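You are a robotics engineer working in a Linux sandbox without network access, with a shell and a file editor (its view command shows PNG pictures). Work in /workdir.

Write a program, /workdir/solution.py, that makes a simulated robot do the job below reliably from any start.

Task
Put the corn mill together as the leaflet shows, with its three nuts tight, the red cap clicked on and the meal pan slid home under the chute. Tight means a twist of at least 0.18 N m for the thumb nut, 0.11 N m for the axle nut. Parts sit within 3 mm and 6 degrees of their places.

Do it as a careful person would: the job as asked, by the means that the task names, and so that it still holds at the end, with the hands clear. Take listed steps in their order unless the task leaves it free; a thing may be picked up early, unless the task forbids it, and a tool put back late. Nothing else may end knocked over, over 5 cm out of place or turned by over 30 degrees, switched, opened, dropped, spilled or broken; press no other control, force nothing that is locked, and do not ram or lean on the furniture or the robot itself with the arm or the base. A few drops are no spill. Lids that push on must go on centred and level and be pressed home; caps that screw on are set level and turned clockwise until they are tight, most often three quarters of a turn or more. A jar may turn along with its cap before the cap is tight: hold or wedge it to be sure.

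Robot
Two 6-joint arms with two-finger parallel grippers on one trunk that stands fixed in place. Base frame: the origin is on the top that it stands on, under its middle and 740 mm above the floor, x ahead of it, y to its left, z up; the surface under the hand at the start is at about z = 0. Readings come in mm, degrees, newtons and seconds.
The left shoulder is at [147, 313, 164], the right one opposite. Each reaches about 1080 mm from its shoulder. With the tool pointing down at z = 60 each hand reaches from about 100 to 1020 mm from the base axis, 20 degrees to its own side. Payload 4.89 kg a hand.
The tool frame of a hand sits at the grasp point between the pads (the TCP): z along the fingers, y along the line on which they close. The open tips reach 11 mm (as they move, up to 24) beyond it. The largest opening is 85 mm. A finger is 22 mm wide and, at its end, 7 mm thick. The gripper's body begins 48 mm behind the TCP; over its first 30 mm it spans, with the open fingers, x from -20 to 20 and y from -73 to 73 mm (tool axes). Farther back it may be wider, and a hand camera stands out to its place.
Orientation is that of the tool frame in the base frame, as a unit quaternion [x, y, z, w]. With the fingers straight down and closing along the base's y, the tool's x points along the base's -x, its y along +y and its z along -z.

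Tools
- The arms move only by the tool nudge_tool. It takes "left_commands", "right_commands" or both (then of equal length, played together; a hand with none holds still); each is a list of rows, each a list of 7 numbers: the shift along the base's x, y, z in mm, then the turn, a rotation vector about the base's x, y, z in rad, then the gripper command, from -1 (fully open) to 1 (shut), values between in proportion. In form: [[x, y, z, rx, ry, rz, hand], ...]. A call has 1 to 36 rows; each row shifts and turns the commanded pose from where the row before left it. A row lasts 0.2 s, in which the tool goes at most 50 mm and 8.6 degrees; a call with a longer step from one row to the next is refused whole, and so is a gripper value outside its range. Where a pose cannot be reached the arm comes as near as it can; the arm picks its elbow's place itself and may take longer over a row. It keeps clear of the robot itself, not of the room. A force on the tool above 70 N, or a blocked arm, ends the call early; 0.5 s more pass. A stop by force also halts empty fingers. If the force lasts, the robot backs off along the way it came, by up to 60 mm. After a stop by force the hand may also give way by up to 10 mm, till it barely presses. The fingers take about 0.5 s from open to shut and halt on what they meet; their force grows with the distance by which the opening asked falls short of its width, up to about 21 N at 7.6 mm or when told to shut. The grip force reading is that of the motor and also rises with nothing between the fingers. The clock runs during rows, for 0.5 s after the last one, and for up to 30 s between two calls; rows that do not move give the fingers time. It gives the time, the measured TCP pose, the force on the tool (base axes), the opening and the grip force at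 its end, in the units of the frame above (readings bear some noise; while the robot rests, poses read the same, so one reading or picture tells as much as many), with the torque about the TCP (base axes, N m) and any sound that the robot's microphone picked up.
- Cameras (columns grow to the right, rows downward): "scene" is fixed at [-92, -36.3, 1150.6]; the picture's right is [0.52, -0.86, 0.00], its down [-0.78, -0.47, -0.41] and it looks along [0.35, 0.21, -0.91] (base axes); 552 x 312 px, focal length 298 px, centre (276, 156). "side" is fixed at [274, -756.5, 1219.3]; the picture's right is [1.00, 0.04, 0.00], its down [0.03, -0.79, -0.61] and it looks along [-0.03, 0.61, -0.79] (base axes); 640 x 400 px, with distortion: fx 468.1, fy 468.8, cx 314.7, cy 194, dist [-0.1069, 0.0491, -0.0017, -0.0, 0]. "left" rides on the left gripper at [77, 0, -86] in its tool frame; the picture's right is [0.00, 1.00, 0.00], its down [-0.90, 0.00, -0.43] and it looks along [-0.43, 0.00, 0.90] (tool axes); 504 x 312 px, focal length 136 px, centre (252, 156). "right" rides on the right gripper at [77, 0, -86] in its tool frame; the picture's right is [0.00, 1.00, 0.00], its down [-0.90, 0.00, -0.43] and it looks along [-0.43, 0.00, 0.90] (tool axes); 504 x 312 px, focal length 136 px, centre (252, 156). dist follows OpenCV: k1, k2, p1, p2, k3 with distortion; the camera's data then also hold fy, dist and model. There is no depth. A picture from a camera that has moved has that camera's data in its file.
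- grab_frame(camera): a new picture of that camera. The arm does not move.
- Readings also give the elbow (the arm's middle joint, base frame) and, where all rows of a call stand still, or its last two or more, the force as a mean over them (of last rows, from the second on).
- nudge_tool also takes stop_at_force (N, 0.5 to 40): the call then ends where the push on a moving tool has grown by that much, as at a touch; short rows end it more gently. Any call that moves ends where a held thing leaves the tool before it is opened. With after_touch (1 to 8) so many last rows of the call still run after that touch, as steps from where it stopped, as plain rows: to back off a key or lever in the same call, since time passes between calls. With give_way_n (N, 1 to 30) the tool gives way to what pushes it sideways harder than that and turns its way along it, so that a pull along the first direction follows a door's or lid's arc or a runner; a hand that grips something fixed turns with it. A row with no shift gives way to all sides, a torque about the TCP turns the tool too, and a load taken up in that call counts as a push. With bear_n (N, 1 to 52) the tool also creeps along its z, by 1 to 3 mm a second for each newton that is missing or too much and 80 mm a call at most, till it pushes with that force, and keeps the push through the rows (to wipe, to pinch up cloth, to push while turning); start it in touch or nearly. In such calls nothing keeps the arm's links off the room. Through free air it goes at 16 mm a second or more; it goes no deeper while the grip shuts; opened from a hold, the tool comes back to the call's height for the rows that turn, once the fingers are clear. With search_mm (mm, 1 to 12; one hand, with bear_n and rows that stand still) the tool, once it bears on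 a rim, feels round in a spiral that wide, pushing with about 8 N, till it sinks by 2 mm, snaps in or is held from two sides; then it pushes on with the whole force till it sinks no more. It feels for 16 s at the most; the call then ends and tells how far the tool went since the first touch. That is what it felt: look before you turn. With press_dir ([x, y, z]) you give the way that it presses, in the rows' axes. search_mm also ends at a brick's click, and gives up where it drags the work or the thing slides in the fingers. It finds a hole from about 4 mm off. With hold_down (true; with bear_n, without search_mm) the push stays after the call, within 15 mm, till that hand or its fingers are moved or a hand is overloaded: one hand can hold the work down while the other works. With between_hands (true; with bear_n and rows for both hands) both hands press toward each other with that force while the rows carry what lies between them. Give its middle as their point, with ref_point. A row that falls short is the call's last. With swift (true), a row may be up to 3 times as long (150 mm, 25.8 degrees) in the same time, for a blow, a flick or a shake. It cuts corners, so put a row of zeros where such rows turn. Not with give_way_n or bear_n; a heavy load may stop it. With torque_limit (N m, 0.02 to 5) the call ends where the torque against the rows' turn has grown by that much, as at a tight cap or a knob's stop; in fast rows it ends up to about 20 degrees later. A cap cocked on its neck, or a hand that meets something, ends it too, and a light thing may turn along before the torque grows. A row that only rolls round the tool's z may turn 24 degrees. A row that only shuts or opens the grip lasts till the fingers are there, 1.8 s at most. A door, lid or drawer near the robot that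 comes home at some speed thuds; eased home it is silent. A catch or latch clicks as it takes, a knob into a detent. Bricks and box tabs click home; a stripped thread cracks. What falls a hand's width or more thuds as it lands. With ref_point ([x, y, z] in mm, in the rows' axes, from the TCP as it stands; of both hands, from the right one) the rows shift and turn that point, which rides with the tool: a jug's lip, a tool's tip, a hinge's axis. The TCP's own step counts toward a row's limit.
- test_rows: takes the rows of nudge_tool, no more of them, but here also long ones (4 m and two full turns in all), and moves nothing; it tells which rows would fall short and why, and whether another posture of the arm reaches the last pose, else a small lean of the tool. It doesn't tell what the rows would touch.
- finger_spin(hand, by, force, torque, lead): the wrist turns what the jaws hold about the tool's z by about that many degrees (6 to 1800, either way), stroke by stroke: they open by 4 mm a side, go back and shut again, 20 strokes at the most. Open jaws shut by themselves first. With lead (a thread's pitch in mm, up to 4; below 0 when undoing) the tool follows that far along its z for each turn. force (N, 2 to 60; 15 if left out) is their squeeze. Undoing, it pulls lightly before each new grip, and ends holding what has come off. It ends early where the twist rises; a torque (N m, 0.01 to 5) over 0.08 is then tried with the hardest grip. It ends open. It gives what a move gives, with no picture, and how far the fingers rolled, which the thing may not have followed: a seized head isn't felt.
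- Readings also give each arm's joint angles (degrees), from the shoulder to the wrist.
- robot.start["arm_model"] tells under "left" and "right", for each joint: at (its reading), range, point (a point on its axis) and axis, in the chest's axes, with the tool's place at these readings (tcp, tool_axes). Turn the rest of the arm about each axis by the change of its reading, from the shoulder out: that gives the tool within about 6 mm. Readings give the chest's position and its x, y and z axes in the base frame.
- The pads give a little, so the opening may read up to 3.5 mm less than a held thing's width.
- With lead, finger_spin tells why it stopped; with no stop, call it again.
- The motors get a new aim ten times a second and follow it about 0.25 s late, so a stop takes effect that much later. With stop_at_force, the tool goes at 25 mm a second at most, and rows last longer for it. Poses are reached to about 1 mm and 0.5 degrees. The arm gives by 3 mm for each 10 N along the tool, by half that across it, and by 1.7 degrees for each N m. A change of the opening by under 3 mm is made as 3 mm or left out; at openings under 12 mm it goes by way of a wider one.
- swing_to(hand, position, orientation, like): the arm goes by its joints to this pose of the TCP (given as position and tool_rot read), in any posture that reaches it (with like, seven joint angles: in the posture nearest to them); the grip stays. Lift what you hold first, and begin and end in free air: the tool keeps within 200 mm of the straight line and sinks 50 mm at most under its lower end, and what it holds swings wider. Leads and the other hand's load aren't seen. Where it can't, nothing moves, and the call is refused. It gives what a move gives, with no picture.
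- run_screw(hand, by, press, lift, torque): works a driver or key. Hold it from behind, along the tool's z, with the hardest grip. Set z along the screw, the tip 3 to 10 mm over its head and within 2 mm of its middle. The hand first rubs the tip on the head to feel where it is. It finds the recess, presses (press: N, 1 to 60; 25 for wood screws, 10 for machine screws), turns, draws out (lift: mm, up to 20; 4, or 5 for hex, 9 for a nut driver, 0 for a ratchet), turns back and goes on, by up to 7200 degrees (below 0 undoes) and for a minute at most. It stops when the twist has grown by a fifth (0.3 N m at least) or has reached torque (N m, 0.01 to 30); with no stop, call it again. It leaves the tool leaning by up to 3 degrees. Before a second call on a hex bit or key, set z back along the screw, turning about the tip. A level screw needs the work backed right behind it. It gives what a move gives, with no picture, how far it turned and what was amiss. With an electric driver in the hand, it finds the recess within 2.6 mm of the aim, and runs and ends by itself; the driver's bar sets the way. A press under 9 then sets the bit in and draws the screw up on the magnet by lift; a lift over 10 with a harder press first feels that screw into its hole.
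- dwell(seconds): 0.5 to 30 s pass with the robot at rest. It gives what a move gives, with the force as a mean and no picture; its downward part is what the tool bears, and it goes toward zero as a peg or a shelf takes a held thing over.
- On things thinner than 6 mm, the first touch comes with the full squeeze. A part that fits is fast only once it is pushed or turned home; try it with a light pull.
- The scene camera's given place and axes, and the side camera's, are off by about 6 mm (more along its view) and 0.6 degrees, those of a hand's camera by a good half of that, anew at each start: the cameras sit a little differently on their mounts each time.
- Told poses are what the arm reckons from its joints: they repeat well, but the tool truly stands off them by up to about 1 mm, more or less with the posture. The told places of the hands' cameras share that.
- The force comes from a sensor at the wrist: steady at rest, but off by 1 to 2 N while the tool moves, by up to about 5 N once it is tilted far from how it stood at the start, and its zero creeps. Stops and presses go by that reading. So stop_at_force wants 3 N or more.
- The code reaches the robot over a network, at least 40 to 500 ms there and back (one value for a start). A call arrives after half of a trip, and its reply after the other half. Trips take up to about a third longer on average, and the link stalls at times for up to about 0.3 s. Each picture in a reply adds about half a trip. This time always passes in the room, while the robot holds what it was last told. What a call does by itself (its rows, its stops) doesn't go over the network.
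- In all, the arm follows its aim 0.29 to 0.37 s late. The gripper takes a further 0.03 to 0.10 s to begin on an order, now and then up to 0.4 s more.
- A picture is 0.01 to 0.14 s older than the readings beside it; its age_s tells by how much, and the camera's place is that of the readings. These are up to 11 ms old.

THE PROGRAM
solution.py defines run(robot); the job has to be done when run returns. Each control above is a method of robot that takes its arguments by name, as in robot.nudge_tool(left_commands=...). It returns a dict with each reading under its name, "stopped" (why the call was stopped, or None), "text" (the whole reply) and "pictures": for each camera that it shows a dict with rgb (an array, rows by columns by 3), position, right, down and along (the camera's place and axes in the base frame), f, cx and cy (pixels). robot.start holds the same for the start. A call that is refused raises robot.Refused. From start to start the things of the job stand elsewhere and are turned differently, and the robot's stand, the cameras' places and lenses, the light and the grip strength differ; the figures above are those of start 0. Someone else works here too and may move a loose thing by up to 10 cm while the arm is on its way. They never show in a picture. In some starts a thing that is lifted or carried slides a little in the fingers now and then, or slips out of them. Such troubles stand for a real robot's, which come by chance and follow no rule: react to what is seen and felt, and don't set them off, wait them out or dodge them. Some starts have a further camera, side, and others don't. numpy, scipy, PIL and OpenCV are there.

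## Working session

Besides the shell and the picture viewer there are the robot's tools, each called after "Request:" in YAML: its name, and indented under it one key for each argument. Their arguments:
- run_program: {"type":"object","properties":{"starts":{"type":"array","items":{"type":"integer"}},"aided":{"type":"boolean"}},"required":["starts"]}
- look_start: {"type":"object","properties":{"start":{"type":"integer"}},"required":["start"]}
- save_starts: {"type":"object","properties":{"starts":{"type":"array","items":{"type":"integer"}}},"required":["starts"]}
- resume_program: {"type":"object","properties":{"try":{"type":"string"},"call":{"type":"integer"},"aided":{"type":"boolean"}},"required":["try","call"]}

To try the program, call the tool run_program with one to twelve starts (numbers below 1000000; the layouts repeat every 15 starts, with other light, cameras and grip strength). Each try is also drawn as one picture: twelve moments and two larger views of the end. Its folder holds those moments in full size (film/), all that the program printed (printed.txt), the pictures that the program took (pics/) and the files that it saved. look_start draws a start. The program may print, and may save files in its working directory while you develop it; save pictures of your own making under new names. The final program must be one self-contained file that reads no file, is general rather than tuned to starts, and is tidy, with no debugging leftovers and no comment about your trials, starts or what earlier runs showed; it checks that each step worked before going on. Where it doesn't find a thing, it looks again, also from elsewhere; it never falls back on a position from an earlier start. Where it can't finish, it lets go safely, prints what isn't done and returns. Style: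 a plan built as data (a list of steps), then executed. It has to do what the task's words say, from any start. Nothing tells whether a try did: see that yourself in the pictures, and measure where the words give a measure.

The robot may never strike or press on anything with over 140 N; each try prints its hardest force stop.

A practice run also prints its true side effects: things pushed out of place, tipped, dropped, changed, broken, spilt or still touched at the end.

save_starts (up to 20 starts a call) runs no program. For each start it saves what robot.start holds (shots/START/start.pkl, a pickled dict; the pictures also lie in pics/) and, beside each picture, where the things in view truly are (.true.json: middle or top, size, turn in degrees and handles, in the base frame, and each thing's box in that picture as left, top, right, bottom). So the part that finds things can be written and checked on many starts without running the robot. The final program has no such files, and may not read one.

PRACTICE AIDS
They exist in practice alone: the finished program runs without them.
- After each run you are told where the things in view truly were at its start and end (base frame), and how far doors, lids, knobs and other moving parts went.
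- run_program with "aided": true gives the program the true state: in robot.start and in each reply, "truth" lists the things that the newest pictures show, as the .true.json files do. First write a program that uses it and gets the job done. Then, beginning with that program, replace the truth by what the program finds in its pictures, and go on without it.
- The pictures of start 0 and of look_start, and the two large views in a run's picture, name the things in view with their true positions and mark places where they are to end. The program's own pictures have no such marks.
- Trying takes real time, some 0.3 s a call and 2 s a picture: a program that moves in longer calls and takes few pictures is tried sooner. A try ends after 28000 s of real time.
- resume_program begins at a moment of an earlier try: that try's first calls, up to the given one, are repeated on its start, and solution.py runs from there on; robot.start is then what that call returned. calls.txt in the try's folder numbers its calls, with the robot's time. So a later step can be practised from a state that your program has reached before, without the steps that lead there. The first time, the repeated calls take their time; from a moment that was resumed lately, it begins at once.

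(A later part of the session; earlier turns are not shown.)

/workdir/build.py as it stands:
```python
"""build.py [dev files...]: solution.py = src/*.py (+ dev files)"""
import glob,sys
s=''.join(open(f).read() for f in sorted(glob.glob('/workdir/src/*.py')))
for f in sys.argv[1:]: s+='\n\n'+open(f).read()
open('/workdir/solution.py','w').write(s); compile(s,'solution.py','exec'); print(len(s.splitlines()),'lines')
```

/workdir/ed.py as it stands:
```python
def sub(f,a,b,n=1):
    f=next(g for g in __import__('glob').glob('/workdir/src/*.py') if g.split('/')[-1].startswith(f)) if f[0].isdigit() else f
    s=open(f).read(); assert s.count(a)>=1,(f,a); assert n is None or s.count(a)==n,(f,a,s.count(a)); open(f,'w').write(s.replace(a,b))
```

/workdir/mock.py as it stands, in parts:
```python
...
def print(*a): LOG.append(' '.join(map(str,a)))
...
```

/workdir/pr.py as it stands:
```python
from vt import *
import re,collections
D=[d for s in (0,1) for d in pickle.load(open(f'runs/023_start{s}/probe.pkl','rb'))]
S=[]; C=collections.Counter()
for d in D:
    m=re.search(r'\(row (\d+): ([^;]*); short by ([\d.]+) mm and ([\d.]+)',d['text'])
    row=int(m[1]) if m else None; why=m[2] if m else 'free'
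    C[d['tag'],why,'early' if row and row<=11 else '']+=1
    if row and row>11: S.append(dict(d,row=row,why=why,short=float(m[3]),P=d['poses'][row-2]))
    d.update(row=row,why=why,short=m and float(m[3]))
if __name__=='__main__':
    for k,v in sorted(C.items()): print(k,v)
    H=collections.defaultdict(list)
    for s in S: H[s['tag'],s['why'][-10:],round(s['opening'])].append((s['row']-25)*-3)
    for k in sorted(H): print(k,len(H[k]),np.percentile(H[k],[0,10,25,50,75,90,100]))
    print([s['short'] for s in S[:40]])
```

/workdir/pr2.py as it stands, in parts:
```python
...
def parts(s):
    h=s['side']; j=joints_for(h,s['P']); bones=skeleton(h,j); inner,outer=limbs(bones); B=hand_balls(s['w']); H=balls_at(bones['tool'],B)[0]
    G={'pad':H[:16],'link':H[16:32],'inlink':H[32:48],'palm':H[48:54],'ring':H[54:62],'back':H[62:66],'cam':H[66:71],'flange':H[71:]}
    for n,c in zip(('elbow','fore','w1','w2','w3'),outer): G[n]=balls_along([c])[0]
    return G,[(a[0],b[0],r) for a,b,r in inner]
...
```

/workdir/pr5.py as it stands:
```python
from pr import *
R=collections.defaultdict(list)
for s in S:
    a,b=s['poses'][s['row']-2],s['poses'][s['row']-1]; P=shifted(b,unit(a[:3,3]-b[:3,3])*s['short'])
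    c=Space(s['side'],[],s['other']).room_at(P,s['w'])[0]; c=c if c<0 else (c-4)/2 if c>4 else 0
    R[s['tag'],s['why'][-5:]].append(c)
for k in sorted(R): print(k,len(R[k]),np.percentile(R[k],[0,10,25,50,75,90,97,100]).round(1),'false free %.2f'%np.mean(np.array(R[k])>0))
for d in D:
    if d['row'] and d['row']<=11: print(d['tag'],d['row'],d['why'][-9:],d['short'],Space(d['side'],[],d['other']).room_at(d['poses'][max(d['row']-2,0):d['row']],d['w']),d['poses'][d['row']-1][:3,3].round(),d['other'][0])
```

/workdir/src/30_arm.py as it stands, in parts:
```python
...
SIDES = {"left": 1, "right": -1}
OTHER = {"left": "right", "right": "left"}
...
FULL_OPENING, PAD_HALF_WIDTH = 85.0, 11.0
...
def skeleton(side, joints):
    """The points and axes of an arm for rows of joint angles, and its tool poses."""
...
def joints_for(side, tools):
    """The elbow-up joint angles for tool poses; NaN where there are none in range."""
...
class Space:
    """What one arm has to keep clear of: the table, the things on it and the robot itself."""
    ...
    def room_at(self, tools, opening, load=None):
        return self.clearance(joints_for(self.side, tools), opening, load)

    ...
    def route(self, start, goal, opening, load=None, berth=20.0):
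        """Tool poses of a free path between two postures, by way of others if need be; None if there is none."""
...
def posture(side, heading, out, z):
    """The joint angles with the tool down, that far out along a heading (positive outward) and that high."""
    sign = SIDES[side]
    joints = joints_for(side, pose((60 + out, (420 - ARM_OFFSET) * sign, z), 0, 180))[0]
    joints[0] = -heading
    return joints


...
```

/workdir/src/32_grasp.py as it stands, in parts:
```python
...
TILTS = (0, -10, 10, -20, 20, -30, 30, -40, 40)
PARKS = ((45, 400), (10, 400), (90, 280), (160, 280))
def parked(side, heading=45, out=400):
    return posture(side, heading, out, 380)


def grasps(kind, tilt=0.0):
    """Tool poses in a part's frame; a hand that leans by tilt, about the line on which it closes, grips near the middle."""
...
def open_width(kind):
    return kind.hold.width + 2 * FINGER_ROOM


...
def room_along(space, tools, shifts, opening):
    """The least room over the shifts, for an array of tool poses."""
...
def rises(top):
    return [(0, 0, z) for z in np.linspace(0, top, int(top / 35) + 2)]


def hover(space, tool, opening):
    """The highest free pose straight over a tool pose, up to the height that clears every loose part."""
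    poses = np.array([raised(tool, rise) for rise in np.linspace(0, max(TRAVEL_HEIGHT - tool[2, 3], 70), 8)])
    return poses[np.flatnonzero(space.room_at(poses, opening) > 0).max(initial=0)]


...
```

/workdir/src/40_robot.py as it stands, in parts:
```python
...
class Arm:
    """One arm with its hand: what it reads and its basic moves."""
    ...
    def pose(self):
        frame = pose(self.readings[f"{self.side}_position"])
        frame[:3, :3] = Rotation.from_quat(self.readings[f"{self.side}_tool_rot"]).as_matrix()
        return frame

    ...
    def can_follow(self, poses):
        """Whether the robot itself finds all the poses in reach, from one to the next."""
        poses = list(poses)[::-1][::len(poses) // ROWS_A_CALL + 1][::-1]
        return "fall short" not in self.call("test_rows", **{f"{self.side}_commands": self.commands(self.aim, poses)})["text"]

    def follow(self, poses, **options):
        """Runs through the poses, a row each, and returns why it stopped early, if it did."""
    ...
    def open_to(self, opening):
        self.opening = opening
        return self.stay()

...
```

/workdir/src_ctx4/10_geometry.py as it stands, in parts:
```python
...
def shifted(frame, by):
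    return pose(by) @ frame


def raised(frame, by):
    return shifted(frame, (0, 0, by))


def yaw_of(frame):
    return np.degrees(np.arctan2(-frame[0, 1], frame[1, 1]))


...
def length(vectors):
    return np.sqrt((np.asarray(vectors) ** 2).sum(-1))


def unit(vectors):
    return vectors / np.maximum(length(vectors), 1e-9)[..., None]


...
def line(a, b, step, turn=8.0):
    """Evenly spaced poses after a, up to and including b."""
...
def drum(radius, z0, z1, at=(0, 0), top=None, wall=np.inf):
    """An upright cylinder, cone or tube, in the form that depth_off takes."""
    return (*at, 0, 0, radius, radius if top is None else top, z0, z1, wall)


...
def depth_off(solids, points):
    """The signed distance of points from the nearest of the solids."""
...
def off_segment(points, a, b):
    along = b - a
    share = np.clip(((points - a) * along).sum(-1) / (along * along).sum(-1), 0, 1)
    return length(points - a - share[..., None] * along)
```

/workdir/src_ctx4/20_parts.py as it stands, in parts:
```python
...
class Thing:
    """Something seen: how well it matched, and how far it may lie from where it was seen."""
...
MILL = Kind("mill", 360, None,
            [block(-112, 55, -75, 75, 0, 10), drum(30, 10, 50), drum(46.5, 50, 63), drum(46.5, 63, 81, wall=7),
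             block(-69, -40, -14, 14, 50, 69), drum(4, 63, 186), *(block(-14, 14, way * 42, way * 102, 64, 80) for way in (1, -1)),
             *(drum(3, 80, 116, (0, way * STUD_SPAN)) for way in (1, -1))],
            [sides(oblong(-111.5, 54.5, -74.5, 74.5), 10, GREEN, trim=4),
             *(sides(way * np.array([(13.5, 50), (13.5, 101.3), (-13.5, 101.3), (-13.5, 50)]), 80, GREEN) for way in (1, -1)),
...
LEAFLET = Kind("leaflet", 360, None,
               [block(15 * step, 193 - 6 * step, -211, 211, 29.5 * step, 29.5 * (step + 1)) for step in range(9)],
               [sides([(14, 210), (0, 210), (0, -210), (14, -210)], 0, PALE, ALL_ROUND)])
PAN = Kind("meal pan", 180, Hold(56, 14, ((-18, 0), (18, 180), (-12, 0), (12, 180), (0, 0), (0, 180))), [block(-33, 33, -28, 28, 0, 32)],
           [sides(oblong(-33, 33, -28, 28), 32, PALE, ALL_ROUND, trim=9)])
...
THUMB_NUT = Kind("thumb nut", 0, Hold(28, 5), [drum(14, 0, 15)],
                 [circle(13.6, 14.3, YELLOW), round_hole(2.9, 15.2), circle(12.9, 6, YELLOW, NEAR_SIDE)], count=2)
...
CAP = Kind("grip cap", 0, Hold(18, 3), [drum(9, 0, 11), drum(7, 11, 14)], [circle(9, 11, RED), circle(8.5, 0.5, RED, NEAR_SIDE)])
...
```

```bash
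cd /workdir; cat > pr7.py <<'E'
from pr2 import *
rows=[]
for s in S:
    if 'body' not in s['why'] or s['tag']!='other': continue
    P=s['P']; c=np.array([60,-420,0]); u=unit((P[:3,3]-c)*[1,1,0]); G,_=parts(s)
    ul=u@P[:3,:3]
    d={n:(depth_off([drum(76,-50,60,c[:2])],G[n][:,:3])-G[n][:,3]).min() for n in ('pad','link','inlink','cam','back','w3')}
    rows.append((round(s['w']),round(np.degrees(np.arctan2(abs(ul[1]),ul[0]))),round(np.degrees(np.arcsin(-ul[2]))),round(P[2,3]),round(length((P[:3,3]-c)[:2])),round(np.degrees(np.arctan2(u[1],u[0]))),{n:round(v) for n,v in d.items() if v<45}))
for r in sorted(rows,key=lambda r:r[:2]): 
    if r[0]<60: print(*r)
E
python pr7.py
```

```text
32 9 40 28 115 36 {'pad': 17, 'link': 39, 'inlink': 35}
32 20 19 45 124 45 {'pad': 26, 'link': 33, 'inlink': 32}
32 21 19 45 118 67 {'pad': 20, 'link': 26, 'inlink': 26}
32 25 18 95 119 80 {'pad': 27}
32 30 36 95 123 47 {'pad': 29}
32 31 9 45 129 75 {'pad': 29, 'link': 25, 'inlink': 28}
32 32 35 28 121 51 {'pad': 17, 'link': 33, 'inlink': 33}
32 34 17 95 126 43 {'pad': 30}
32 37 16 28 124 51 {'pad': 21, 'link': 21, 'inlink': 25}
32 48 30 28 121 28 {'pad': 13, 'link': 23, 'inlink': 27}
32 48 -7 28 149 46 {'link': 22, 'inlink': 38}
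32 55 6 28 145 83 {'pad': 40, 'link': 26, 'inlink': 37}
32 61 0 28 154 77 {'link': 27, 'inlink': 44}
32 63 0 45 152 53 {'link': 30, 'inlink': 42}
32 67 8 28 139 69 {'pad': 32, 'link': 19, 'inlink': 32}
32 67 -18 28 186 51 {'link': 30}
32 70 3 28 155 56 {'link': 29}
32 75 5 45 151 49 {'pad': 44, 'link': 32, 'inlink': 44}
32 77 11 28 145 31 {'pad': 37, 'link': 27, 'inlink': 40}
32 78 2 28 150 83 {'pad': 44, 'link': 22, 'inlink': 41}
32 81 3 45 144 24 {'pad': 38, 'link': 24, 'inlink': 36}
32 88 0 28 158 61 {'link': 29}
32 92 -2 45 151 -3 {'link': 26, 'inlink': 43}
32 94 1 28 160 63 {'link': 31}
32 96 2 28 149 73 {'pad': 43, 'link': 22, 'inlink': 41}
32 99 -3 45 155 35 {'link': 28, 'inlink': 45}
32 99 0 28 159 67 {'link': 29}
32 102 7 28 149 79 {'pad': 42, 'link': 26, 'inlink': 42}
32 103 -8 45 148 11 {'pad': 42, 'link': 18, 'inlink': 36}
32 104 3 28 147 73 {'pad': 41, 'link': 20, 'inlink': 38}
32 106 9 28 143 19 {'pad': 35, 'link': 23, 'inlink': 37}
32 107 9 28 140 61 {'pad': 32, 'link': 20, 'inlink': 34}
32 108 0 28 159 62 {'link': 30}
32 113 -18 28 187 41 {'link': 31}
32 118 0 28 157 53 {'link': 29}
32 120 16 28 139 71 {'pad': 31, 'link': 27, 'inlink': 36}
32 124 0 28 155 62 {'link': 30}
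32 125 26 28 127 38 {'pad': 18, 'link': 24, 'inlink': 30}
32 125 0 45 148 57 {'pad': 45, 'link': 28, 'inlink': 38}
32 126 0 28 152 80 {'link': 27, 'inlink': 42}
32 128 13 45 138 61 {'pad': 32, 'link': 27, 'inlink': 35}
32 133 0 28 150 67 {'link': 29, 'inlink': 41}
32 135 22 28 125 53 {'pad': 19, 'link': 22, 'inlink': 27}
32 135 -22 28 175 74 {'link': 28, 'cam': 16}
32 135 7 28 138 66 {'pad': 35, 'link': 25, 'inlink': 32}
32 143 34 28 114 21 {'pad': 8, 'link': 23, 'inlink': 24}
32 148 -17 28 193 83 {'cam': 24}
32 165 39 28 117 49 {'pad': 17, 'link': 38, 'inlink': 35}
32 166 39 45 126 27 {'pad': 27}
32 179 40 95 115 64 {'pad': 30}
49 1 20 28 110 76 {'pad': 22, 'link': 32, 'inlink': 28}
49 5 40 95 107 40 {'pad': 27}
49 47 -30 28 186 57 {'link': 27, 'back': 35}
49 51 6 28 148 74 {'pad': 38, 'link': 27, 'inlink': 35}
49 51 20 28 133 21 {'pad': 21, 'link': 23, 'inlink': 29}
49 54 -19 28 168 35 {'link': 20, 'inlink': 45, 'back': 40}
49 56 -12 28 158 36 {'link': 19, 'inlink': 37}
49 61 10 28 143 75 {'pad': 29, 'link': 20, 'inlink': 30}
49 63 15 28 142 52 {'pad': 27, 'link': 23, 'inlink': 32}
49 64 4 95 131 72 {'pad': 26}
49 65 14 28 148 36 {'pad': 33, 'link': 28, 'inlink': 37}
49 66 0 28 155 68 {'pad': 43, 'link': 22, 'inlink': 37}
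49 67 18 28 143 37 {'pad': 27, 'link': 26, 'inlink': 35}
49 73 -10 28 168 24 {'link': 23}
49 78 0 45 153 85 {'pad': 39, 'link': 23, 'inlink': 36}
49 79 9 45 153 75 {'pad': 38, 'link': 29, 'inlink': 41}
49 80 6 28 157 56 {'pad': 42, 'link': 28, 'inlink': 42}
49 80 4 45 151 26 {'pad': 37, 'link': 24, 'inlink': 36}
49 81 -3 45 165 46 {'link': 32}
49 86 1 28 161 75 {'link': 28, 'inlink': 44}
49 86 -2 28 163 83 {'link': 28}
49 86 2 28 162 39 {'link': 29}
49 88 0 28 159 73 {'link': 25, 'inlink': 42}
49 89 0 45 160 67 {'link': 31, 'inlink': 44}
49 89 0 28 161 76 {'link': 27, 'inlink': 45}
49 94 1 28 161 60 {'link': 28, 'inlink': 44}
49 97 6 95 129 81 {'pad': 23, 'link': 43}
49 97 -6 28 170 38 {'link': 30}
49 99 -7 45 158 6 {'pad': 43, 'link': 22, 'inlink': 39}
49 100 -4 45 160 77 {'link': 27, 'inlink': 41}
49 100 6 28 145 8 {'pad': 30, 'link': 17, 'inlink': 30}
49 100 0 28 163 66 {'link': 28}
49 113 13 28 147 82 {'pad': 32, 'link': 26, 'inlink': 36}
49 113 0 28 163 62 {'link': 30, 'inlink': 45}
49 114 8 45 143 74 {'pad': 29, 'link': 21, 'inlink': 30}
49 120 -10 28 167 75 {'link': 26}
49 123 5 28 151 78 {'pad': 39, 'link': 26, 'inlink': 37}
49 123 0 95 135 63 {'pad': 31}
49 124 18 28 141 34 {'pad': 27, 'link': 27, 'inlink': 34}
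49 127 6 28 139 66 {'pad': 28, 'link': 17, 'inlink': 26}
49 127 -27 28 189 63 {'link': 28, 'cam': 34}
49 127 -27 28 180 80 {'link': 21, 'cam': 28}
49 132 0 28 150 59 {'pad': 43, 'link': 26, 'inlink': 35}
49 134 -30 45 180 41 {'link': 34, 'cam': 12}
49 140 33 28 127 39 {'pad': 18, 'link': 33, 'inlink': 35}
49 143 25 28 127 37 {'pad': 20, 'link': 28, 'inlink': 30}
49 143 34 28 125 59 {'pad': 18, 'link': 34, 'inlink': 34}
49 177 40 28 109 58 {'pad': 17, 'link': 40, 'inlink': 35}
```

```bash
cd /workdir; cat > pr8.py <<'E'
from pr2 import *
from scipy.optimize import least_squares
T=[s for s in S if s['tag']=='other' and 'body' in s['why']]
GN=['pad','link','inlink','palm','back','cam','w3']
for s in T:
    G,_=parts(s); s['B']=np.vstack([G[n] for n in GN]); s['g']=np.concatenate([[i]*len(G[n]) for i,n in enumerate(GN)]); s['c']=s['B'][:,:3]-[60,-420,0]
def run(name,f,x0):
    n=len(x0)
    def res(x): 
        off=np.r_[0,x[n:]]; return np.r_[[(f(s['c'],x)-s['B'][:,3]-off[s['g']]).min() for s in T],.1*x[n:]]
    r=least_squares(res,np.r_[x0,np.zeros(6)],loss='soft_l1',f_scale=1.5); e=res(r.x)[:-6]; print(name,r.x.round(1),'pct',np.percentile(e,[0,5,25,50,75,95,100]).round(1)); return r.x,e
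run('sphere',lambda c,x:length(c-x[:3])-x[3],[0,0,50,100])
run('capsule',lambda c,x:off_segment(c,x[:3],x[3:6])-x[6],[0,0,30,0,0,70,100])
run('drum',lambda c,x:depth_off([drum(x[2],-50,x[3],x[:2],top=x[4])],c)-x[5],[0,0,76,90,76,20])
x,e=run('rbox',lambda c,x:depth_off([(x[0],x[1],x[2],x[3],0,0,x[4],x[5],np.inf)],c)-x[6],[0,0,20,20,20,70,80])
E
python pr8.py
```

```text
sphere [23.  33.2 54.4 63.8 -0.4 -1.5  0.   0.   1.5  0. ] pct [-8.9 -5.1 -1.8  0.1  1.7  4.1 14.4]
capsule [-19.   38.8  59.   28.8  39.8  53.9  56.3  -0.4  -1.5   0.    0.   -6.5   0. ] pct [-7.1 -4.3 -1.7  0.2  1.5  3.3 10.2]
drum [ 27.8  37.9  94.2 142.9 159.4 -68.6  -8.3  -6.5  -2.5  -5.3  -5.1   0. ] pct [-9.2 -2.9 -1.3  0.1  1.1  3.7 10.1]
rbox [ 5.3  1.3 24.7 40.5 47.6 58.7 52.   0.7  0.4 -0.   0.  -4.9  0. ] pct [-7.7 -4.  -1.7  0.2  1.3  3.3  9.9]
```

```bash
cd /workdir; python - <<'E'
from ed import sub
sub('30','BASES = [drum(82, 0, 72, (60, 420)), drum(82, 0, 72, (60, -420))]','BASES = [drum(68, 0, 70, (60, y), top=80) for y in (420, -420)]')
sub('32','''    overhang = min(PAD_HALF_WIDTH * np.cos(slope),''','''    overhang = min((PAD_HALF_WIDTH + (4 if tilt and kind.height <= 20 else 0)) * np.cos(slope),''')
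sub('32','TILTS = (0, -10, 10, -20, 20, -30, 30, -40, 40)','TILTS = (0, -10, 10, -17, 17, -24, 24, -32, 32, -40, 40)')
E
python pr5.py | head -4
cat > dev/x5.py <<'E'
import pickle,re
def run(robot):
    rd=dict(robot.start); A={h:Arm(robot,h,rd) for h in SIDES}; D=[]
    OB=[Thing(MILL,pose((310,y,0))) for y in (-120,-20,80,130)]+[Thing(LEAFLET,pose((520,y,0))) for y in (-100,100)]
    def go(h,j):
        a=A[h]; p=Space(h,OB,A[OTHER[h]].joints).route(a.joints,j,85)
        if p is None: print('no route',h,j); return False
        if len(p): a.follow([*p,p[-1]])
    def probe(h,kind,P):
        a=A[h]; sp=Space(h,[],A[OTHER[h]].joints); a.open_to(open_width(kind)); out=[]
        for tilt in TILTS:
            G=P@grasps(kind,tilt); cl=room_along(sp,G,rises(70),a.opening); cl0=np.min([sp.room_at(shifted(G,r),a.opening) for r in rises(70)],0); row=[]
            for g,c in zip(G,cl0):
                if c<-8: continue
                top=joints_for(h,raised(g,260))[0]
                if not np.isfinite(top).all(): top=joints_for(h,raised(g,120))[0]
                path=sp.route(a.joints,top,a.opening) if np.isfinite(top).all() else None
                if path is None: path=skeleton(h,np.linspace(a.joints,joints_for(h,raised(g,70))[0],20))['tool']
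                ok=a.can_follow([*path[::3],*line(raised(g,70),g,25)]); row.append('%d:%.0f%s'%(yaw_of(g),c,'+' if ok else 'x'))
            if row: print('  ',tilt,' '.join(row))
    h='left'; o='right'
    go(h,parked(h)); go(o,parked(o,160,280)); go(h,posture(h,-60,500,420))
    for kind,at,yaw in ((CAP,(163,-396),0),(THUMB_NUT,(169,-400),0),(PAN,(186,-441),162),(PAN,(177,-498),139)):
        print(kind.name,at); probe(h,kind,pose((*at,0),yaw))
    go(h,parked(h)); go(o,parked(o,0))
    for kind,at,yaw in ((CAP,(163,-396),0),(PAN,(186,-441),162),(PAN,(177,-498),139)):
        print('own',kind.name,at); probe(o,kind,pose((*at,0),yaw))
E
python build.py dev/x5.py
```

```text
('other', ' body') 139 [-12.2  -6.9  -3.5   0.    2.6   4.2   5.3   8.6] false free 0.50
('other', 'r arm') 282 [-21.7 -13.3  -9.9  -5.3  -2.1  -0.    0.8  11. ] false free 0.10
('own', ' body') 418 [-38.5 -22.8 -12.7  -6.   -0.6   1.5   4.6  13.3] false free 0.20
('stand', ' body') 64 [-20.9 -19.1 -16.8 -12.9 -11.1  -9.   -7.3   2.9] false free 0.02
1762 lines
```

Request:
run_program:
  starts: [9]
  aided: true

```text
start 9: the program ran to its end; ended at 53 s after 58 calls; force stops 0; side effects: none; picture: runs/024_start9/film.png
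truly, at the start (base frame, mm): thrust ring middle [421.0, -90.0, 4.0], turned 55.0 degrees; square drive sleeve middle [477.0, -177.0, 50.0], turned -157.0 degrees; cone burr middle [155.0, 338.0, 12.0], turned -103.0 degrees; feed worm middle [185.0, 55.0, 19.0], turned -164.0 degrees; burr ring middle [331.0, 202.0, 6.0], turned -84.0 degrees; corn hopper middle [390.0, -370.0, 28.0], turned -93.0 degrees; stud spacer middle [139.0, -100.0, 4.0], turned -15.0 degrees; stud spacer middle [228.0, -560.0, 4.0], turned -15.0 degrees; spacing collar middle [444.0, 79.0, 8.0], turned 56.0 degrees; mill crank middle [497.0, 269.0, 29.0], turned -68.0 degrees; crank grip middle [229.0, -375.0, 20.0], turned -12.0 degrees; meal pan middle [491.0, -289.0, 16.0], turned -4.0 degrees; thumb nut middle [415.0, -22.0, 8.0], turned -135.0 degrees; thumb nut middle [192.0, -215.0, 8.0], turned 139.0 degrees; grip cap middle [163.0, -396.0, 7.0], turned 115.0 degrees; axle nut middle [288.0, -324.0, 10.0], turned 43.0 degrees
truly, at the end (base frame, mm): thrust ring middle [421.0, -90.0, 4.0], turned 55.0 degrees; square drive sleeve middle [477.0, -177.0, 50.0], turned -157.0 degrees; cone burr middle [155.0, 338.0, 12.0], turned -103.0 degrees; feed worm middle [185.0, 55.0, 19.0], turned -164.0 degrees; burr ring middle [331.0, 202.0, 6.0], turned -84.0 degrees; corn hopper middle [390.0, -370.0, 28.0], turned -93.0 degrees; stud spacer middle [139.0, -100.0, 4.0], turned -15.0 degrees; stud spacer middle [228.0, -560.0, 4.0], turned -15.0 degrees; spacing collar middle [444.0, 79.0, 8.0], turned 56.0 degrees; mill crank middle [497.0, 269.0, 29.0], turned -68.0 degrees; crank grip middle [229.0, -375.0, 20.0], turned -12.0 degrees; meal pan middle [491.0, -289.0, 16.0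], turned -4.0 degrees; thumb nut middle [415.0, -22.0, 8.0], turned -135.0 degrees; thumb nut middle [192.0, -215.0, 8.0], turned 139.0 degrees; grip cap middle [163.0, -396.0, 7.0], turned 115.0 degrees; axle nut middle [288.0, -324.0, 10.0], turned 43.0 degrees
grip cap (163, -396)
   -17 180:-2x -165:4x -149:-2x -135:-8x
   -24 180:-3x -165:6x -149:-5+
   -32 180:-5x -165:-0x -149:-6+
   -40 180:-5x -165:-0x -149:-6+
   40 0:-5x 14:-0x 29:-6+
thumb nut (169, -400)
   -17 180:7x -165:13x -149:6x -135:-6x
   -24 180:11x -165:17x -149:-1+ -135:-8+
   -32 165:-5x 180:8x -165:14x -149:-2+
   -40 180:8x -165:14+ -149:-2+
   40 0:8x 14:14+ 29:-2+
meal pan (186, -441)
meal pan (177, -498)
own grip cap (163, -396)
   -40 180:-5x -165:-0x -149:-6+
   40 29:-6+
own meal pan (186, -441)
   -32 162:5x
   -40 162:28+
   40 -18:14+
own meal pan (177, -498)
   -24 139:7+
   -32 139:34+
   32 -41:-3+
   -40 139:35+
   40 -41:38+
```

```bash
cd /workdir; python - <<'E'
from ed import sub
f='dev/x5.py'
sub(f,'''                top=joints_for(h,raised(g,260))[0]
                if not np.isfinite(top).all(): top=joints_for(h,raised(g,120))[0]
''','''                ov=hover(sp,g,a.opening); top=joints_for(h,ov)[0]
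''')
sub(f,'''                if path is None: path=skeleton(h,np.linspace(a.joints,joints_for(h,raised(g,70))[0],20))['tool']
                ok=a.can_follow([*path[::3],*line(raised(g,70),g,25)]); row.append('%d:%.0f%s'%(yaw_of(g),c,'+' if ok else 'x'))
''','''                nop=path is None
                if nop: ov=g@pose((0,0,-100)); path=skeleton(h,np.linspace(a.joints,joints_for(h,ov)[0],20))['tool']
                P2=[*list(path)[::-2][::-1],*line(ov,g,15)][-36:]; ok=a.can_follow(P2); m=re.search(r'\\(row (\\d+): ([^;]*); short by ([\\d.]+)',rd['text'])
                row.append('%d:%.0f%s%s'%(yaw_of(g),c,'n' if nop else '','+' if ok else 'x(%s z%.0f/%.0f c%.0f s%s)'%(m[2][-4:],P2[int(m[1])-1][2,3],ov[2,3],sp.room_at(P2[int(m[1])-1],a.opening)[0],m[3])))
''')
sub(f,'''    go(h,parked(h)); go(o,parked(o,160,280)); go(h,posture(h,-60,500,420))
    for kind,at,yaw in ((CAP,(163,-396),0),(THUMB_NUT,(169,-400),0),(PAN,(186,-441),162),(PAN,(177,-498),139)):
        print(kind.name,at); probe(h,kind,pose((*at,0),yaw))
''','''    for park in PARKS:
      go(h,parked(h)); go(o,parked(o,*park)); go(h,posture(h,-45,500,420))
      for kind,at,yaw in ((CAP,(163,-396),0),(THUMB_NUT,(169,-400),0)):
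        print(park,kind.name,at); probe(h,kind,pose((*at,0),yaw))
''')
sub(f,'((CAP,(163,-396),0),(PAN,(186,-441),162),(PAN,(177,-498),139))','((CAP,(163,-396),0),)')
E
python build.py dev/x5.py
```

```text
1764 lines
```

Request:
run_program:
  starts: [9]
  aided: true

```text
start 9: the program ran to its end; ended at 100 s after 88 calls; force stops 0; side effects: none; picture: runs/025_start9/film.png
truly, at the start (base frame, mm): thrust ring middle [421.0, -90.0, 4.0], turned 55.0 degrees; square drive sleeve middle [477.0, -177.0, 50.0], turned -157.0 degrees; cone burr middle [155.0, 338.0, 12.0], turned -103.0 degrees; feed worm middle [185.0, 55.0, 19.0], turned -164.0 degrees; burr ring middle [331.0, 202.0, 6.0], turned -84.0 degrees; corn hopper middle [390.0, -370.0, 28.0], turned -93.0 degrees; stud spacer middle [139.0, -100.0, 4.0], turned -15.0 degrees; stud spacer middle [228.0, -560.0, 4.0], turned -15.0 degrees; spacing collar middle [444.0, 79.0, 8.0], turned 56.0 degrees; mill crank middle [497.0, 269.0, 29.0], turned -68.0 degrees; crank grip middle [229.0, -375.0, 20.0], turned -12.0 degrees; meal pan middle [491.0, -289.0, 16.0], turned -4.0 degrees; thumb nut middle [415.0, -22.0, 8.0], turned -135.0 degrees; thumb nut middle [192.0, -215.0, 8.0], turned 139.0 degrees; grip cap middle [163.0, -396.0, 7.0], turned 115.0 degrees; axle nut middle [288.0, -324.0, 10.0], turned 43.0 degrees
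truly, at the end (base frame, mm): thrust ring middle [421.0, -90.0, 4.0], turned 55.0 degrees; square drive sleeve middle [477.0, -177.0, 50.0], turned -157.0 degrees; cone burr middle [155.0, 338.0, 12.0], turned -103.0 degrees; feed worm middle [185.0, 55.0, 19.0], turned -164.0 degrees; burr ring middle [331.0, 202.0, 6.0], turned -84.0 degrees; corn hopper middle [390.0, -370.0, 28.0], turned -93.0 degrees; stud spacer middle [139.0, -100.0, 4.0], turned -15.0 degrees; stud spacer middle [228.0, -560.0, 4.0], turned -15.0 degrees; spacing collar middle [444.0, 79.0, 8.0], turned 56.0 degrees; mill crank middle [497.0, 269.0, 29.0], turned -68.0 degrees; crank grip middle [229.0, -375.0, 20.0], turned -12.0 degrees; meal pan middle [491.0, -289.0, 16.0], turned -4.0 degrees; thumb nut middle [415.0, -22.0, 8.0], turned -135.0 degrees; thumb nut middle [192.0, -215.0, 8.0], turned 139.0 degrees; grip cap middle [163.0, -396.0, 7.0], turned 115.0 degrees; axle nut middle [288.0, -324.0, 10.0], turned 43.0 degrees
(45, 400) grip cap (163, -396)
(45, 400) thumb nut (169, -400)
(10, 400) grip cap (163, -396)
   -17 165:-8x( arm z83/150 c-8 s13.0)
   -24 180:-3x(body z83/150 c-4 s11.0) -165:-1x(body z81/81 c5 s5.0)
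   -32 180:-5x(body z89/133 c-5 s5.0) -165:-0x(body z85/98 c-1 s5.0)
   -40 180:-5x(body z88/133 c-4 s4.0) -165:-0x(body z72/115 c5 s15.0) -149:-6+
   40 0:-5x(body z88/133 c-4 s4.0) 14:-5x(body z72/115 c5 s15.0) 29:-7n+
(10, 400) thumb nut (169, -400)
   -17 165:-2x(body z91/150 c-2 s4.0) 180:-2x(body z76/150 c-2 s16.0) -165:-4+
   -24 165:-4x(body z76/150 c-3 s18.0) 180:11x(body z76/150 c12 s15.0) -165:12+
   -32 165:-5x(body z88/116 c-5 s5.0) 180:8x(body z76/150 c9 s14.0) -165:14+ -149:-4+
   -40 180:8nx( arm z241/107 c-51 s23.0) -165:14+ -149:-2+
   40 0:8nx( arm z241/107 c-51 s24.0) 14:8+ 29:-2+
(90, 280) grip cap (163, -396)
(90, 280) thumb nut (169, -400)
(160, 280) grip cap (163, -396)
   -17 180:-2x(body z85/98 c-2 s10.0) -165:-0nx( arm z206/125 c-13 s31.0) -149:-2+ -135:-8x(body z43/150 c-9 s10.0)
   -24 180:-3x(body z89/133 c-4 s6.0) -165:6x(body z83/150 c-0 s9.0) -149:-5+
   -32 180:-5x(body z83/150 c-6 s10.0) -165:-0x(body z83/150 c-1 s7.0) -149:-6+
   -40 180:-5x(body z83/150 c-5 s9.0) -165:-0x(body z83/150 c-1 s5.0) -149:-6+
   40 0:-5x(body z83/150 c-5 s9.0) 14:-0x(body z83/150 c-1 s5.0) 29:-6+
(160, 280) thumb nut (169, -400)
   -17 180:6x(body z85/99 c10 s6.0) -165:12nx( arm z208/127 c-14 s32.0) -149:6n+ -135:-6x(body z46/150 c-7 s4.0)
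   -24 180:11x(body z75/133 c12 s16.0) -165:17+ -149:-1+ -135:-8+
   -32 165:-5x(body z88/116 c-5 s6.0) 180:8x(body z76/150 c9 s14.0) -165:14+ -149:-2+
   -40 180:8x(body z75/150 c9 s12.0) -165:14+ -149:-2+
   40 0:8x(body z75/150 c9 s12.0) 14:14+ 29:-2+
own grip cap (163, -396)
   -40 180:-5x(body z46/46 c5 s10.0) -165:-0x(body z70/98 c5 s17.0) -149:-6+
   40 29:-6+
```

```bash
cd /workdir; cat > dev/x5.py <<'E'
import pickle,re
def run(robot):
    rd=dict(robot.start); A={h:Arm(robot,h,rd) for h in SIDES}; D=[]
    OB=[Thing(MILL,pose((310,y,0))) for y in (-120,-20,80,130)]+[Thing(LEAFLET,pose((520,y,0))) for y in (-100,100)]
    def go(h,j):
        a=A[h]; p=Space(h,OB,A[OTHER[h]].joints).route(a.joints,j,85)
        if p is None: print('no route',h,j); return False
        if len(p): a.follow([*p,p[-1]])
    def probe(h,kind,P):
        a=A[h]; sp=Space(h,[],A[OTHER[h]].joints); a.open_to(open_width(kind)); out=[]
        for tilt in (-17,-24,-32,-40,32,40):
            G=P@grasps(kind,tilt); cl0=np.min([sp.room_at(G@pose((0,0,-r)),a.opening) for r in (0,25,50,75)],0); row=[]
            for g,c in zip(G,cl0):
                if c<-9: continue
                ov=g@pose((0,0,-100)); top=joints_for(h,ov)[0]
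                path=sp.route(a.joints,top,a.opening) if np.isfinite(top).all() else None
                nop=path is None
                if nop: path=skeleton(h,np.linspace(a.joints,joints_for(h,ov)[0],20))['tool']
                P2=[*list(path)[::-2][::-1],*line(ov,g,10)][-36:]; ok=a.can_follow(P2); m=re.search(r'\(row (\d+): ([^;]*); short by ([\d.]+)',rd['text'])
                row.append('%d:%.0f%s%s'%(yaw_of(g),c,'n' if nop else '','+' if ok else 'x(%s z%.0f)'%(m[2][-4:],P2[int(m[1])-1][2,3])))
            if row: print('  ',tilt,' '.join(row))
    h='left'; o='right'
    for park in (PARKS[1],PARKS[3]):
      go(h,parked(h)); go(o,parked(o,*park)); go(h,posture(h,-45,500,420))
      for at in ((163,-396),(158,-397),(153,-398),(166,-420),(135,-345)):
        print(park,at); probe(h,CAP,pose((*at,0),0))
    go(h,parked(h)); go(o,parked(o,0))
    for at in ((163,-396),(158,-397)):
        print('own',at); probe(o,CAP,pose((*at,0),0))
E
python build.py dev/x5.py
```

```text
1764 lines
```

Request:
run_program:
  starts: [9]
  aided: true

```text
start 9: the program crashed; ended at 32 s after 61 calls; force stops 0; side effects: none; picture: runs/026_start9/film.png
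truly, at the start (base frame, mm): thrust ring middle [421.0, -90.0, 4.0], turned 55.0 degrees; square drive sleeve middle [477.0, -177.0, 50.0], turned -157.0 degrees; cone burr middle [155.0, 338.0, 12.0], turned -103.0 degrees; feed worm middle [185.0, 55.0, 19.0], turned -164.0 degrees; burr ring middle [331.0, 202.0, 6.0], turned -84.0 degrees; corn hopper middle [390.0, -370.0, 28.0], turned -93.0 degrees; stud spacer middle [139.0, -100.0, 4.0], turned -15.0 degrees; stud spacer middle [228.0, -560.0, 4.0], turned -15.0 degrees; spacing collar middle [444.0, 79.0, 8.0], turned 56.0 degrees; mill crank middle [497.0, 269.0, 29.0], turned -68.0 degrees; crank grip middle [229.0, -375.0, 20.0], turned -12.0 degrees; meal pan middle [491.0, -289.0, 16.0], turned -4.0 degrees; thumb nut middle [415.0, -22.0, 8.0], turned -135.0 degrees; thumb nut middle [192.0, -215.0, 8.0], turned 139.0 degrees; grip cap middle [163.0, -396.0, 7.0], turned 115.0 degrees; axle nut middle [288.0, -324.0, 10.0], turned 43.0 degrees
truly, at the end (base frame, mm): thrust ring middle [421.0, -90.0, 4.0], turned 55.0 degrees; square drive sleeve middle [477.0, -177.0, 50.0], turned -157.0 degrees; cone burr middle [155.0, 338.0, 12.0], turned -103.0 degrees; feed worm middle [185.0, 55.0, 19.0], turned -164.0 degrees; burr ring middle [331.0, 202.0, 6.0], turned -84.0 degrees; corn hopper middle [390.0, -370.0, 28.0], turned -93.0 degrees; stud spacer middle [139.0, -100.0, 4.0], turned -15.0 degrees; stud spacer middle [228.0, -560.0, 4.0], turned -15.0 degrees; spacing collar middle [444.0, 79.0, 8.0], turned 56.0 degrees; mill crank middle [497.0, 269.0, 29.0], turned -68.0 degrees; crank grip middle [229.0, -375.0, 20.0], turned -12.0 degrees; meal pan middle [491.0, -289.0, 16.0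], turned -4.0 degrees; thumb nut middle [415.0, -22.0, 8.0], turned -135.0 degrees; thumb nut middle [192.0, -215.0, 8.0], turned 139.0 degrees; grip cap middle [163.0, -396.0, 7.0], turned 115.0 degrees; axle nut middle [288.0, -324.0, 10.0], turned 43.0 degrees
 -24 180:-5x(body z66) -165:-2x(body z48) -149:-7x( arm z75)
   -32 180:-7x(body z55) -165:-2x(body z46) -149:-8+
   -40 180:-7nx( arm z237) -165:-2x(body z43) -149:-8+
(10, 400) (166, -420)
   -17 165:12x(body z47) 180:15+ -165:11+ -149:-5+
   -24 180:24+ -165:12+ -149:-3+
   -32 180:7nx( arm z249) -165:10+ -149:-3+ -135:-9x(body z46)
  r = _umath_linalg.det(a, signature=signature)
Traceback (most recent call last):
  File "solution.py", line 1761, in run
    print(park,at); probe(h,CAP,pose((*at,0),0))
                    ~~~~~^^^^^^^^^^^^^^^^^^^^^^^
  File "solution.py", line 1754, in probe
    P2=[*list(path)[::-2][::-1],*line(ov,g,10)][-36:]; ok=a.can_follow(P2); m=re.search(r'\(row (\d+): ([^;]*); short by ([\d.]+)',rd['text'])
                                                          ~~~~~~~~~~~~^^^^
  File "solution.py", line 918, in can_follow
    return "fall short" not in self.call("test_rows", **{f"{self.side}_commands": self.commands(self.aim, poses)})["text"]
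                                                                                  ~~~~~~~~~~~~~^^^^^^^^^^^^^^^^^
  File "solution.py", line 912, in commands
    rows = [[*(b[:3, 3] - a[:3, 3]), *turn_between(a, b), hand] for a, b in zip([start, *poses], poses)]
                                      ~~~~~~~~~~~~^^^^^^
  File "solution.py", line 87, in turn_between
    return Rotation.from_matrix(b[:3, :3] @ a[:3, :3].T).as_rotvec()
           ~~~~~~~~~~~~~~~~~~~~^^^^^^^^^^^^^^^^^^^^^^^^^
  File "scipy/spatial/transform/_rotation.pyx", line 1159, in scipy.spatial.transform._rotation.Rotation.from_matrix
numpy.linalg.LinAlgError: SVD did not converge
```

```bash
cd /workdir && ls && wc -l src/* && cat runs/026_start9/printed.txt | head -150
```

```text
a.txt
b.txt
ba0.py
build.py
cal018.pkl
dev
devlib.py
ed.py
efit.py
kin.py
lay.py
m0.txt
m1.txt
millfit.pkl
millfit.py
mills.pkl
mk.py
mk2.sh
mock.py
partfit.py
pics
pr.py
pr2.py
pr3.py
pr4.py
pr5.py
pr6.py
pr7.py
pr8.py
runs
selfan.py
selffit.py
shots
solution.py
src
src_ctx3
src_ctx4
start0
t1.py
t2.py
t3.py
t4.py
t5.py
t6.py
t7.py
t8.py
t_kin.py
tools.py
u1.py
u2.py
v
vt.py
  125 src/10_geometry.py
  136 src/20_parts.py
  241 src/30_arm.py
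   96 src/32_grasp.py
  259 src/35_vision.py
   93 src/40_robot.py
  230 src/50_cell.py
  229 src/60_carry.py
  241 src/70_fit.py
   83 src/80_plan.py
 1733 total
(10, 400) (163, -396)
   -17 165:-4x(body z64) 180:-1+ -165:-3+ -149:-8x( arm z77)
   -24 165:-2x(body z57) 180:13+ -165:17+ -149:10+
   -32 180:11+ -165:20+ -149:8+ -135:-5x( arm z80)
   -40 180:11nx( arm z237) -165:20+ -149:8+ -135:-4+
   40 0:-1nx( arm z237) 14:-4+ 29:-7+
(10, 400) (158, -397)
   -17 180:-6x(body z56) -165:-8+
   -24 165:-7x(body z66) 180:-0x(body z57) -165:8+ -149:-2+
   -32 180:-2x(body z46) -165:10+ -149:-3+
   -40 180:-2nx( arm z237) -165:10+ -149:-3+ -135:-9+
   40 0:-6nx( arm z237) 14:-9+
(10, 400) (153, -398)
   -24 180:-5x(body z66) -165:-2x(body z48) -149:-7x( arm z75)
   -32 180:-7x(body z55) -165:-2x(body z46) -149:-8+
   -40 180:-7nx( arm z237) -165:-2x(body z43) -149:-8+
(10, 400) (166, -420)
   -17 165:12x(body z47) 180:15+ -165:11+ -149:-5+
   -24 180:24+ -165:12+ -149:-3+
   -32 180:7nx( arm z249) -165:10+ -149:-3+ -135:-9x(body z46)
numpy/linalg/_linalg.py:2431: RuntimeWarning: invalid value encountered in det
  r = _umath_linalg.det(a, signature=signature)
Traceback (most recent call last):
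  File "solution.py", line 1761, in run
    print(park,at); probe(h,CAP,pose((*at,0),0))
                    ~~~~~^^^^^^^^^^^^^^^^^^^^^^^
  File "solution.py", line 1754, in probe
    P2=[*list(path)[::-2][::-1],*line(ov,g,10)][-36:]; ok=a.can_follow(P2); m=re.search(r'\(row (\d+): ([^;]*); short by ([\d.]+)',rd['text'])
                                                          ~~~~~~~~~~~~^^^^
  File "solution.py", line 918, in can_follow
    return "fall short" not in self.call("test_rows", **{f"{self.side}_commands": self.commands(self.aim, poses)})["text"]
                                                                                  ~~~~~~~~~~~~~^^^^^^^^^^^^^^^^^
  File "solution.py", line 912, in commands
    rows = [[*(b[:3, 3] - a[:3, 3]), *turn_between(a, b), hand] for a, b in zip([start, *poses], poses)]
                                      ~~~~~~~~~~~~^^^^^^
  File "solution.py", line 87, in turn_between
    return Rotation.from_matrix(b[:3, :3] @ a[:3, :3].T).as_rotvec()
           ~~~~~~~~~~~~~~~~~~~~^^^^^^^^^^^^^^^^^^^^^^^^^
  File "scipy/spatial/transform/_rotation.pyx", line 1159, in scipy.spatial.transform._rotation.Rotation.from_matrix
numpy.linalg.LinAlgError: SVD did not converge
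```

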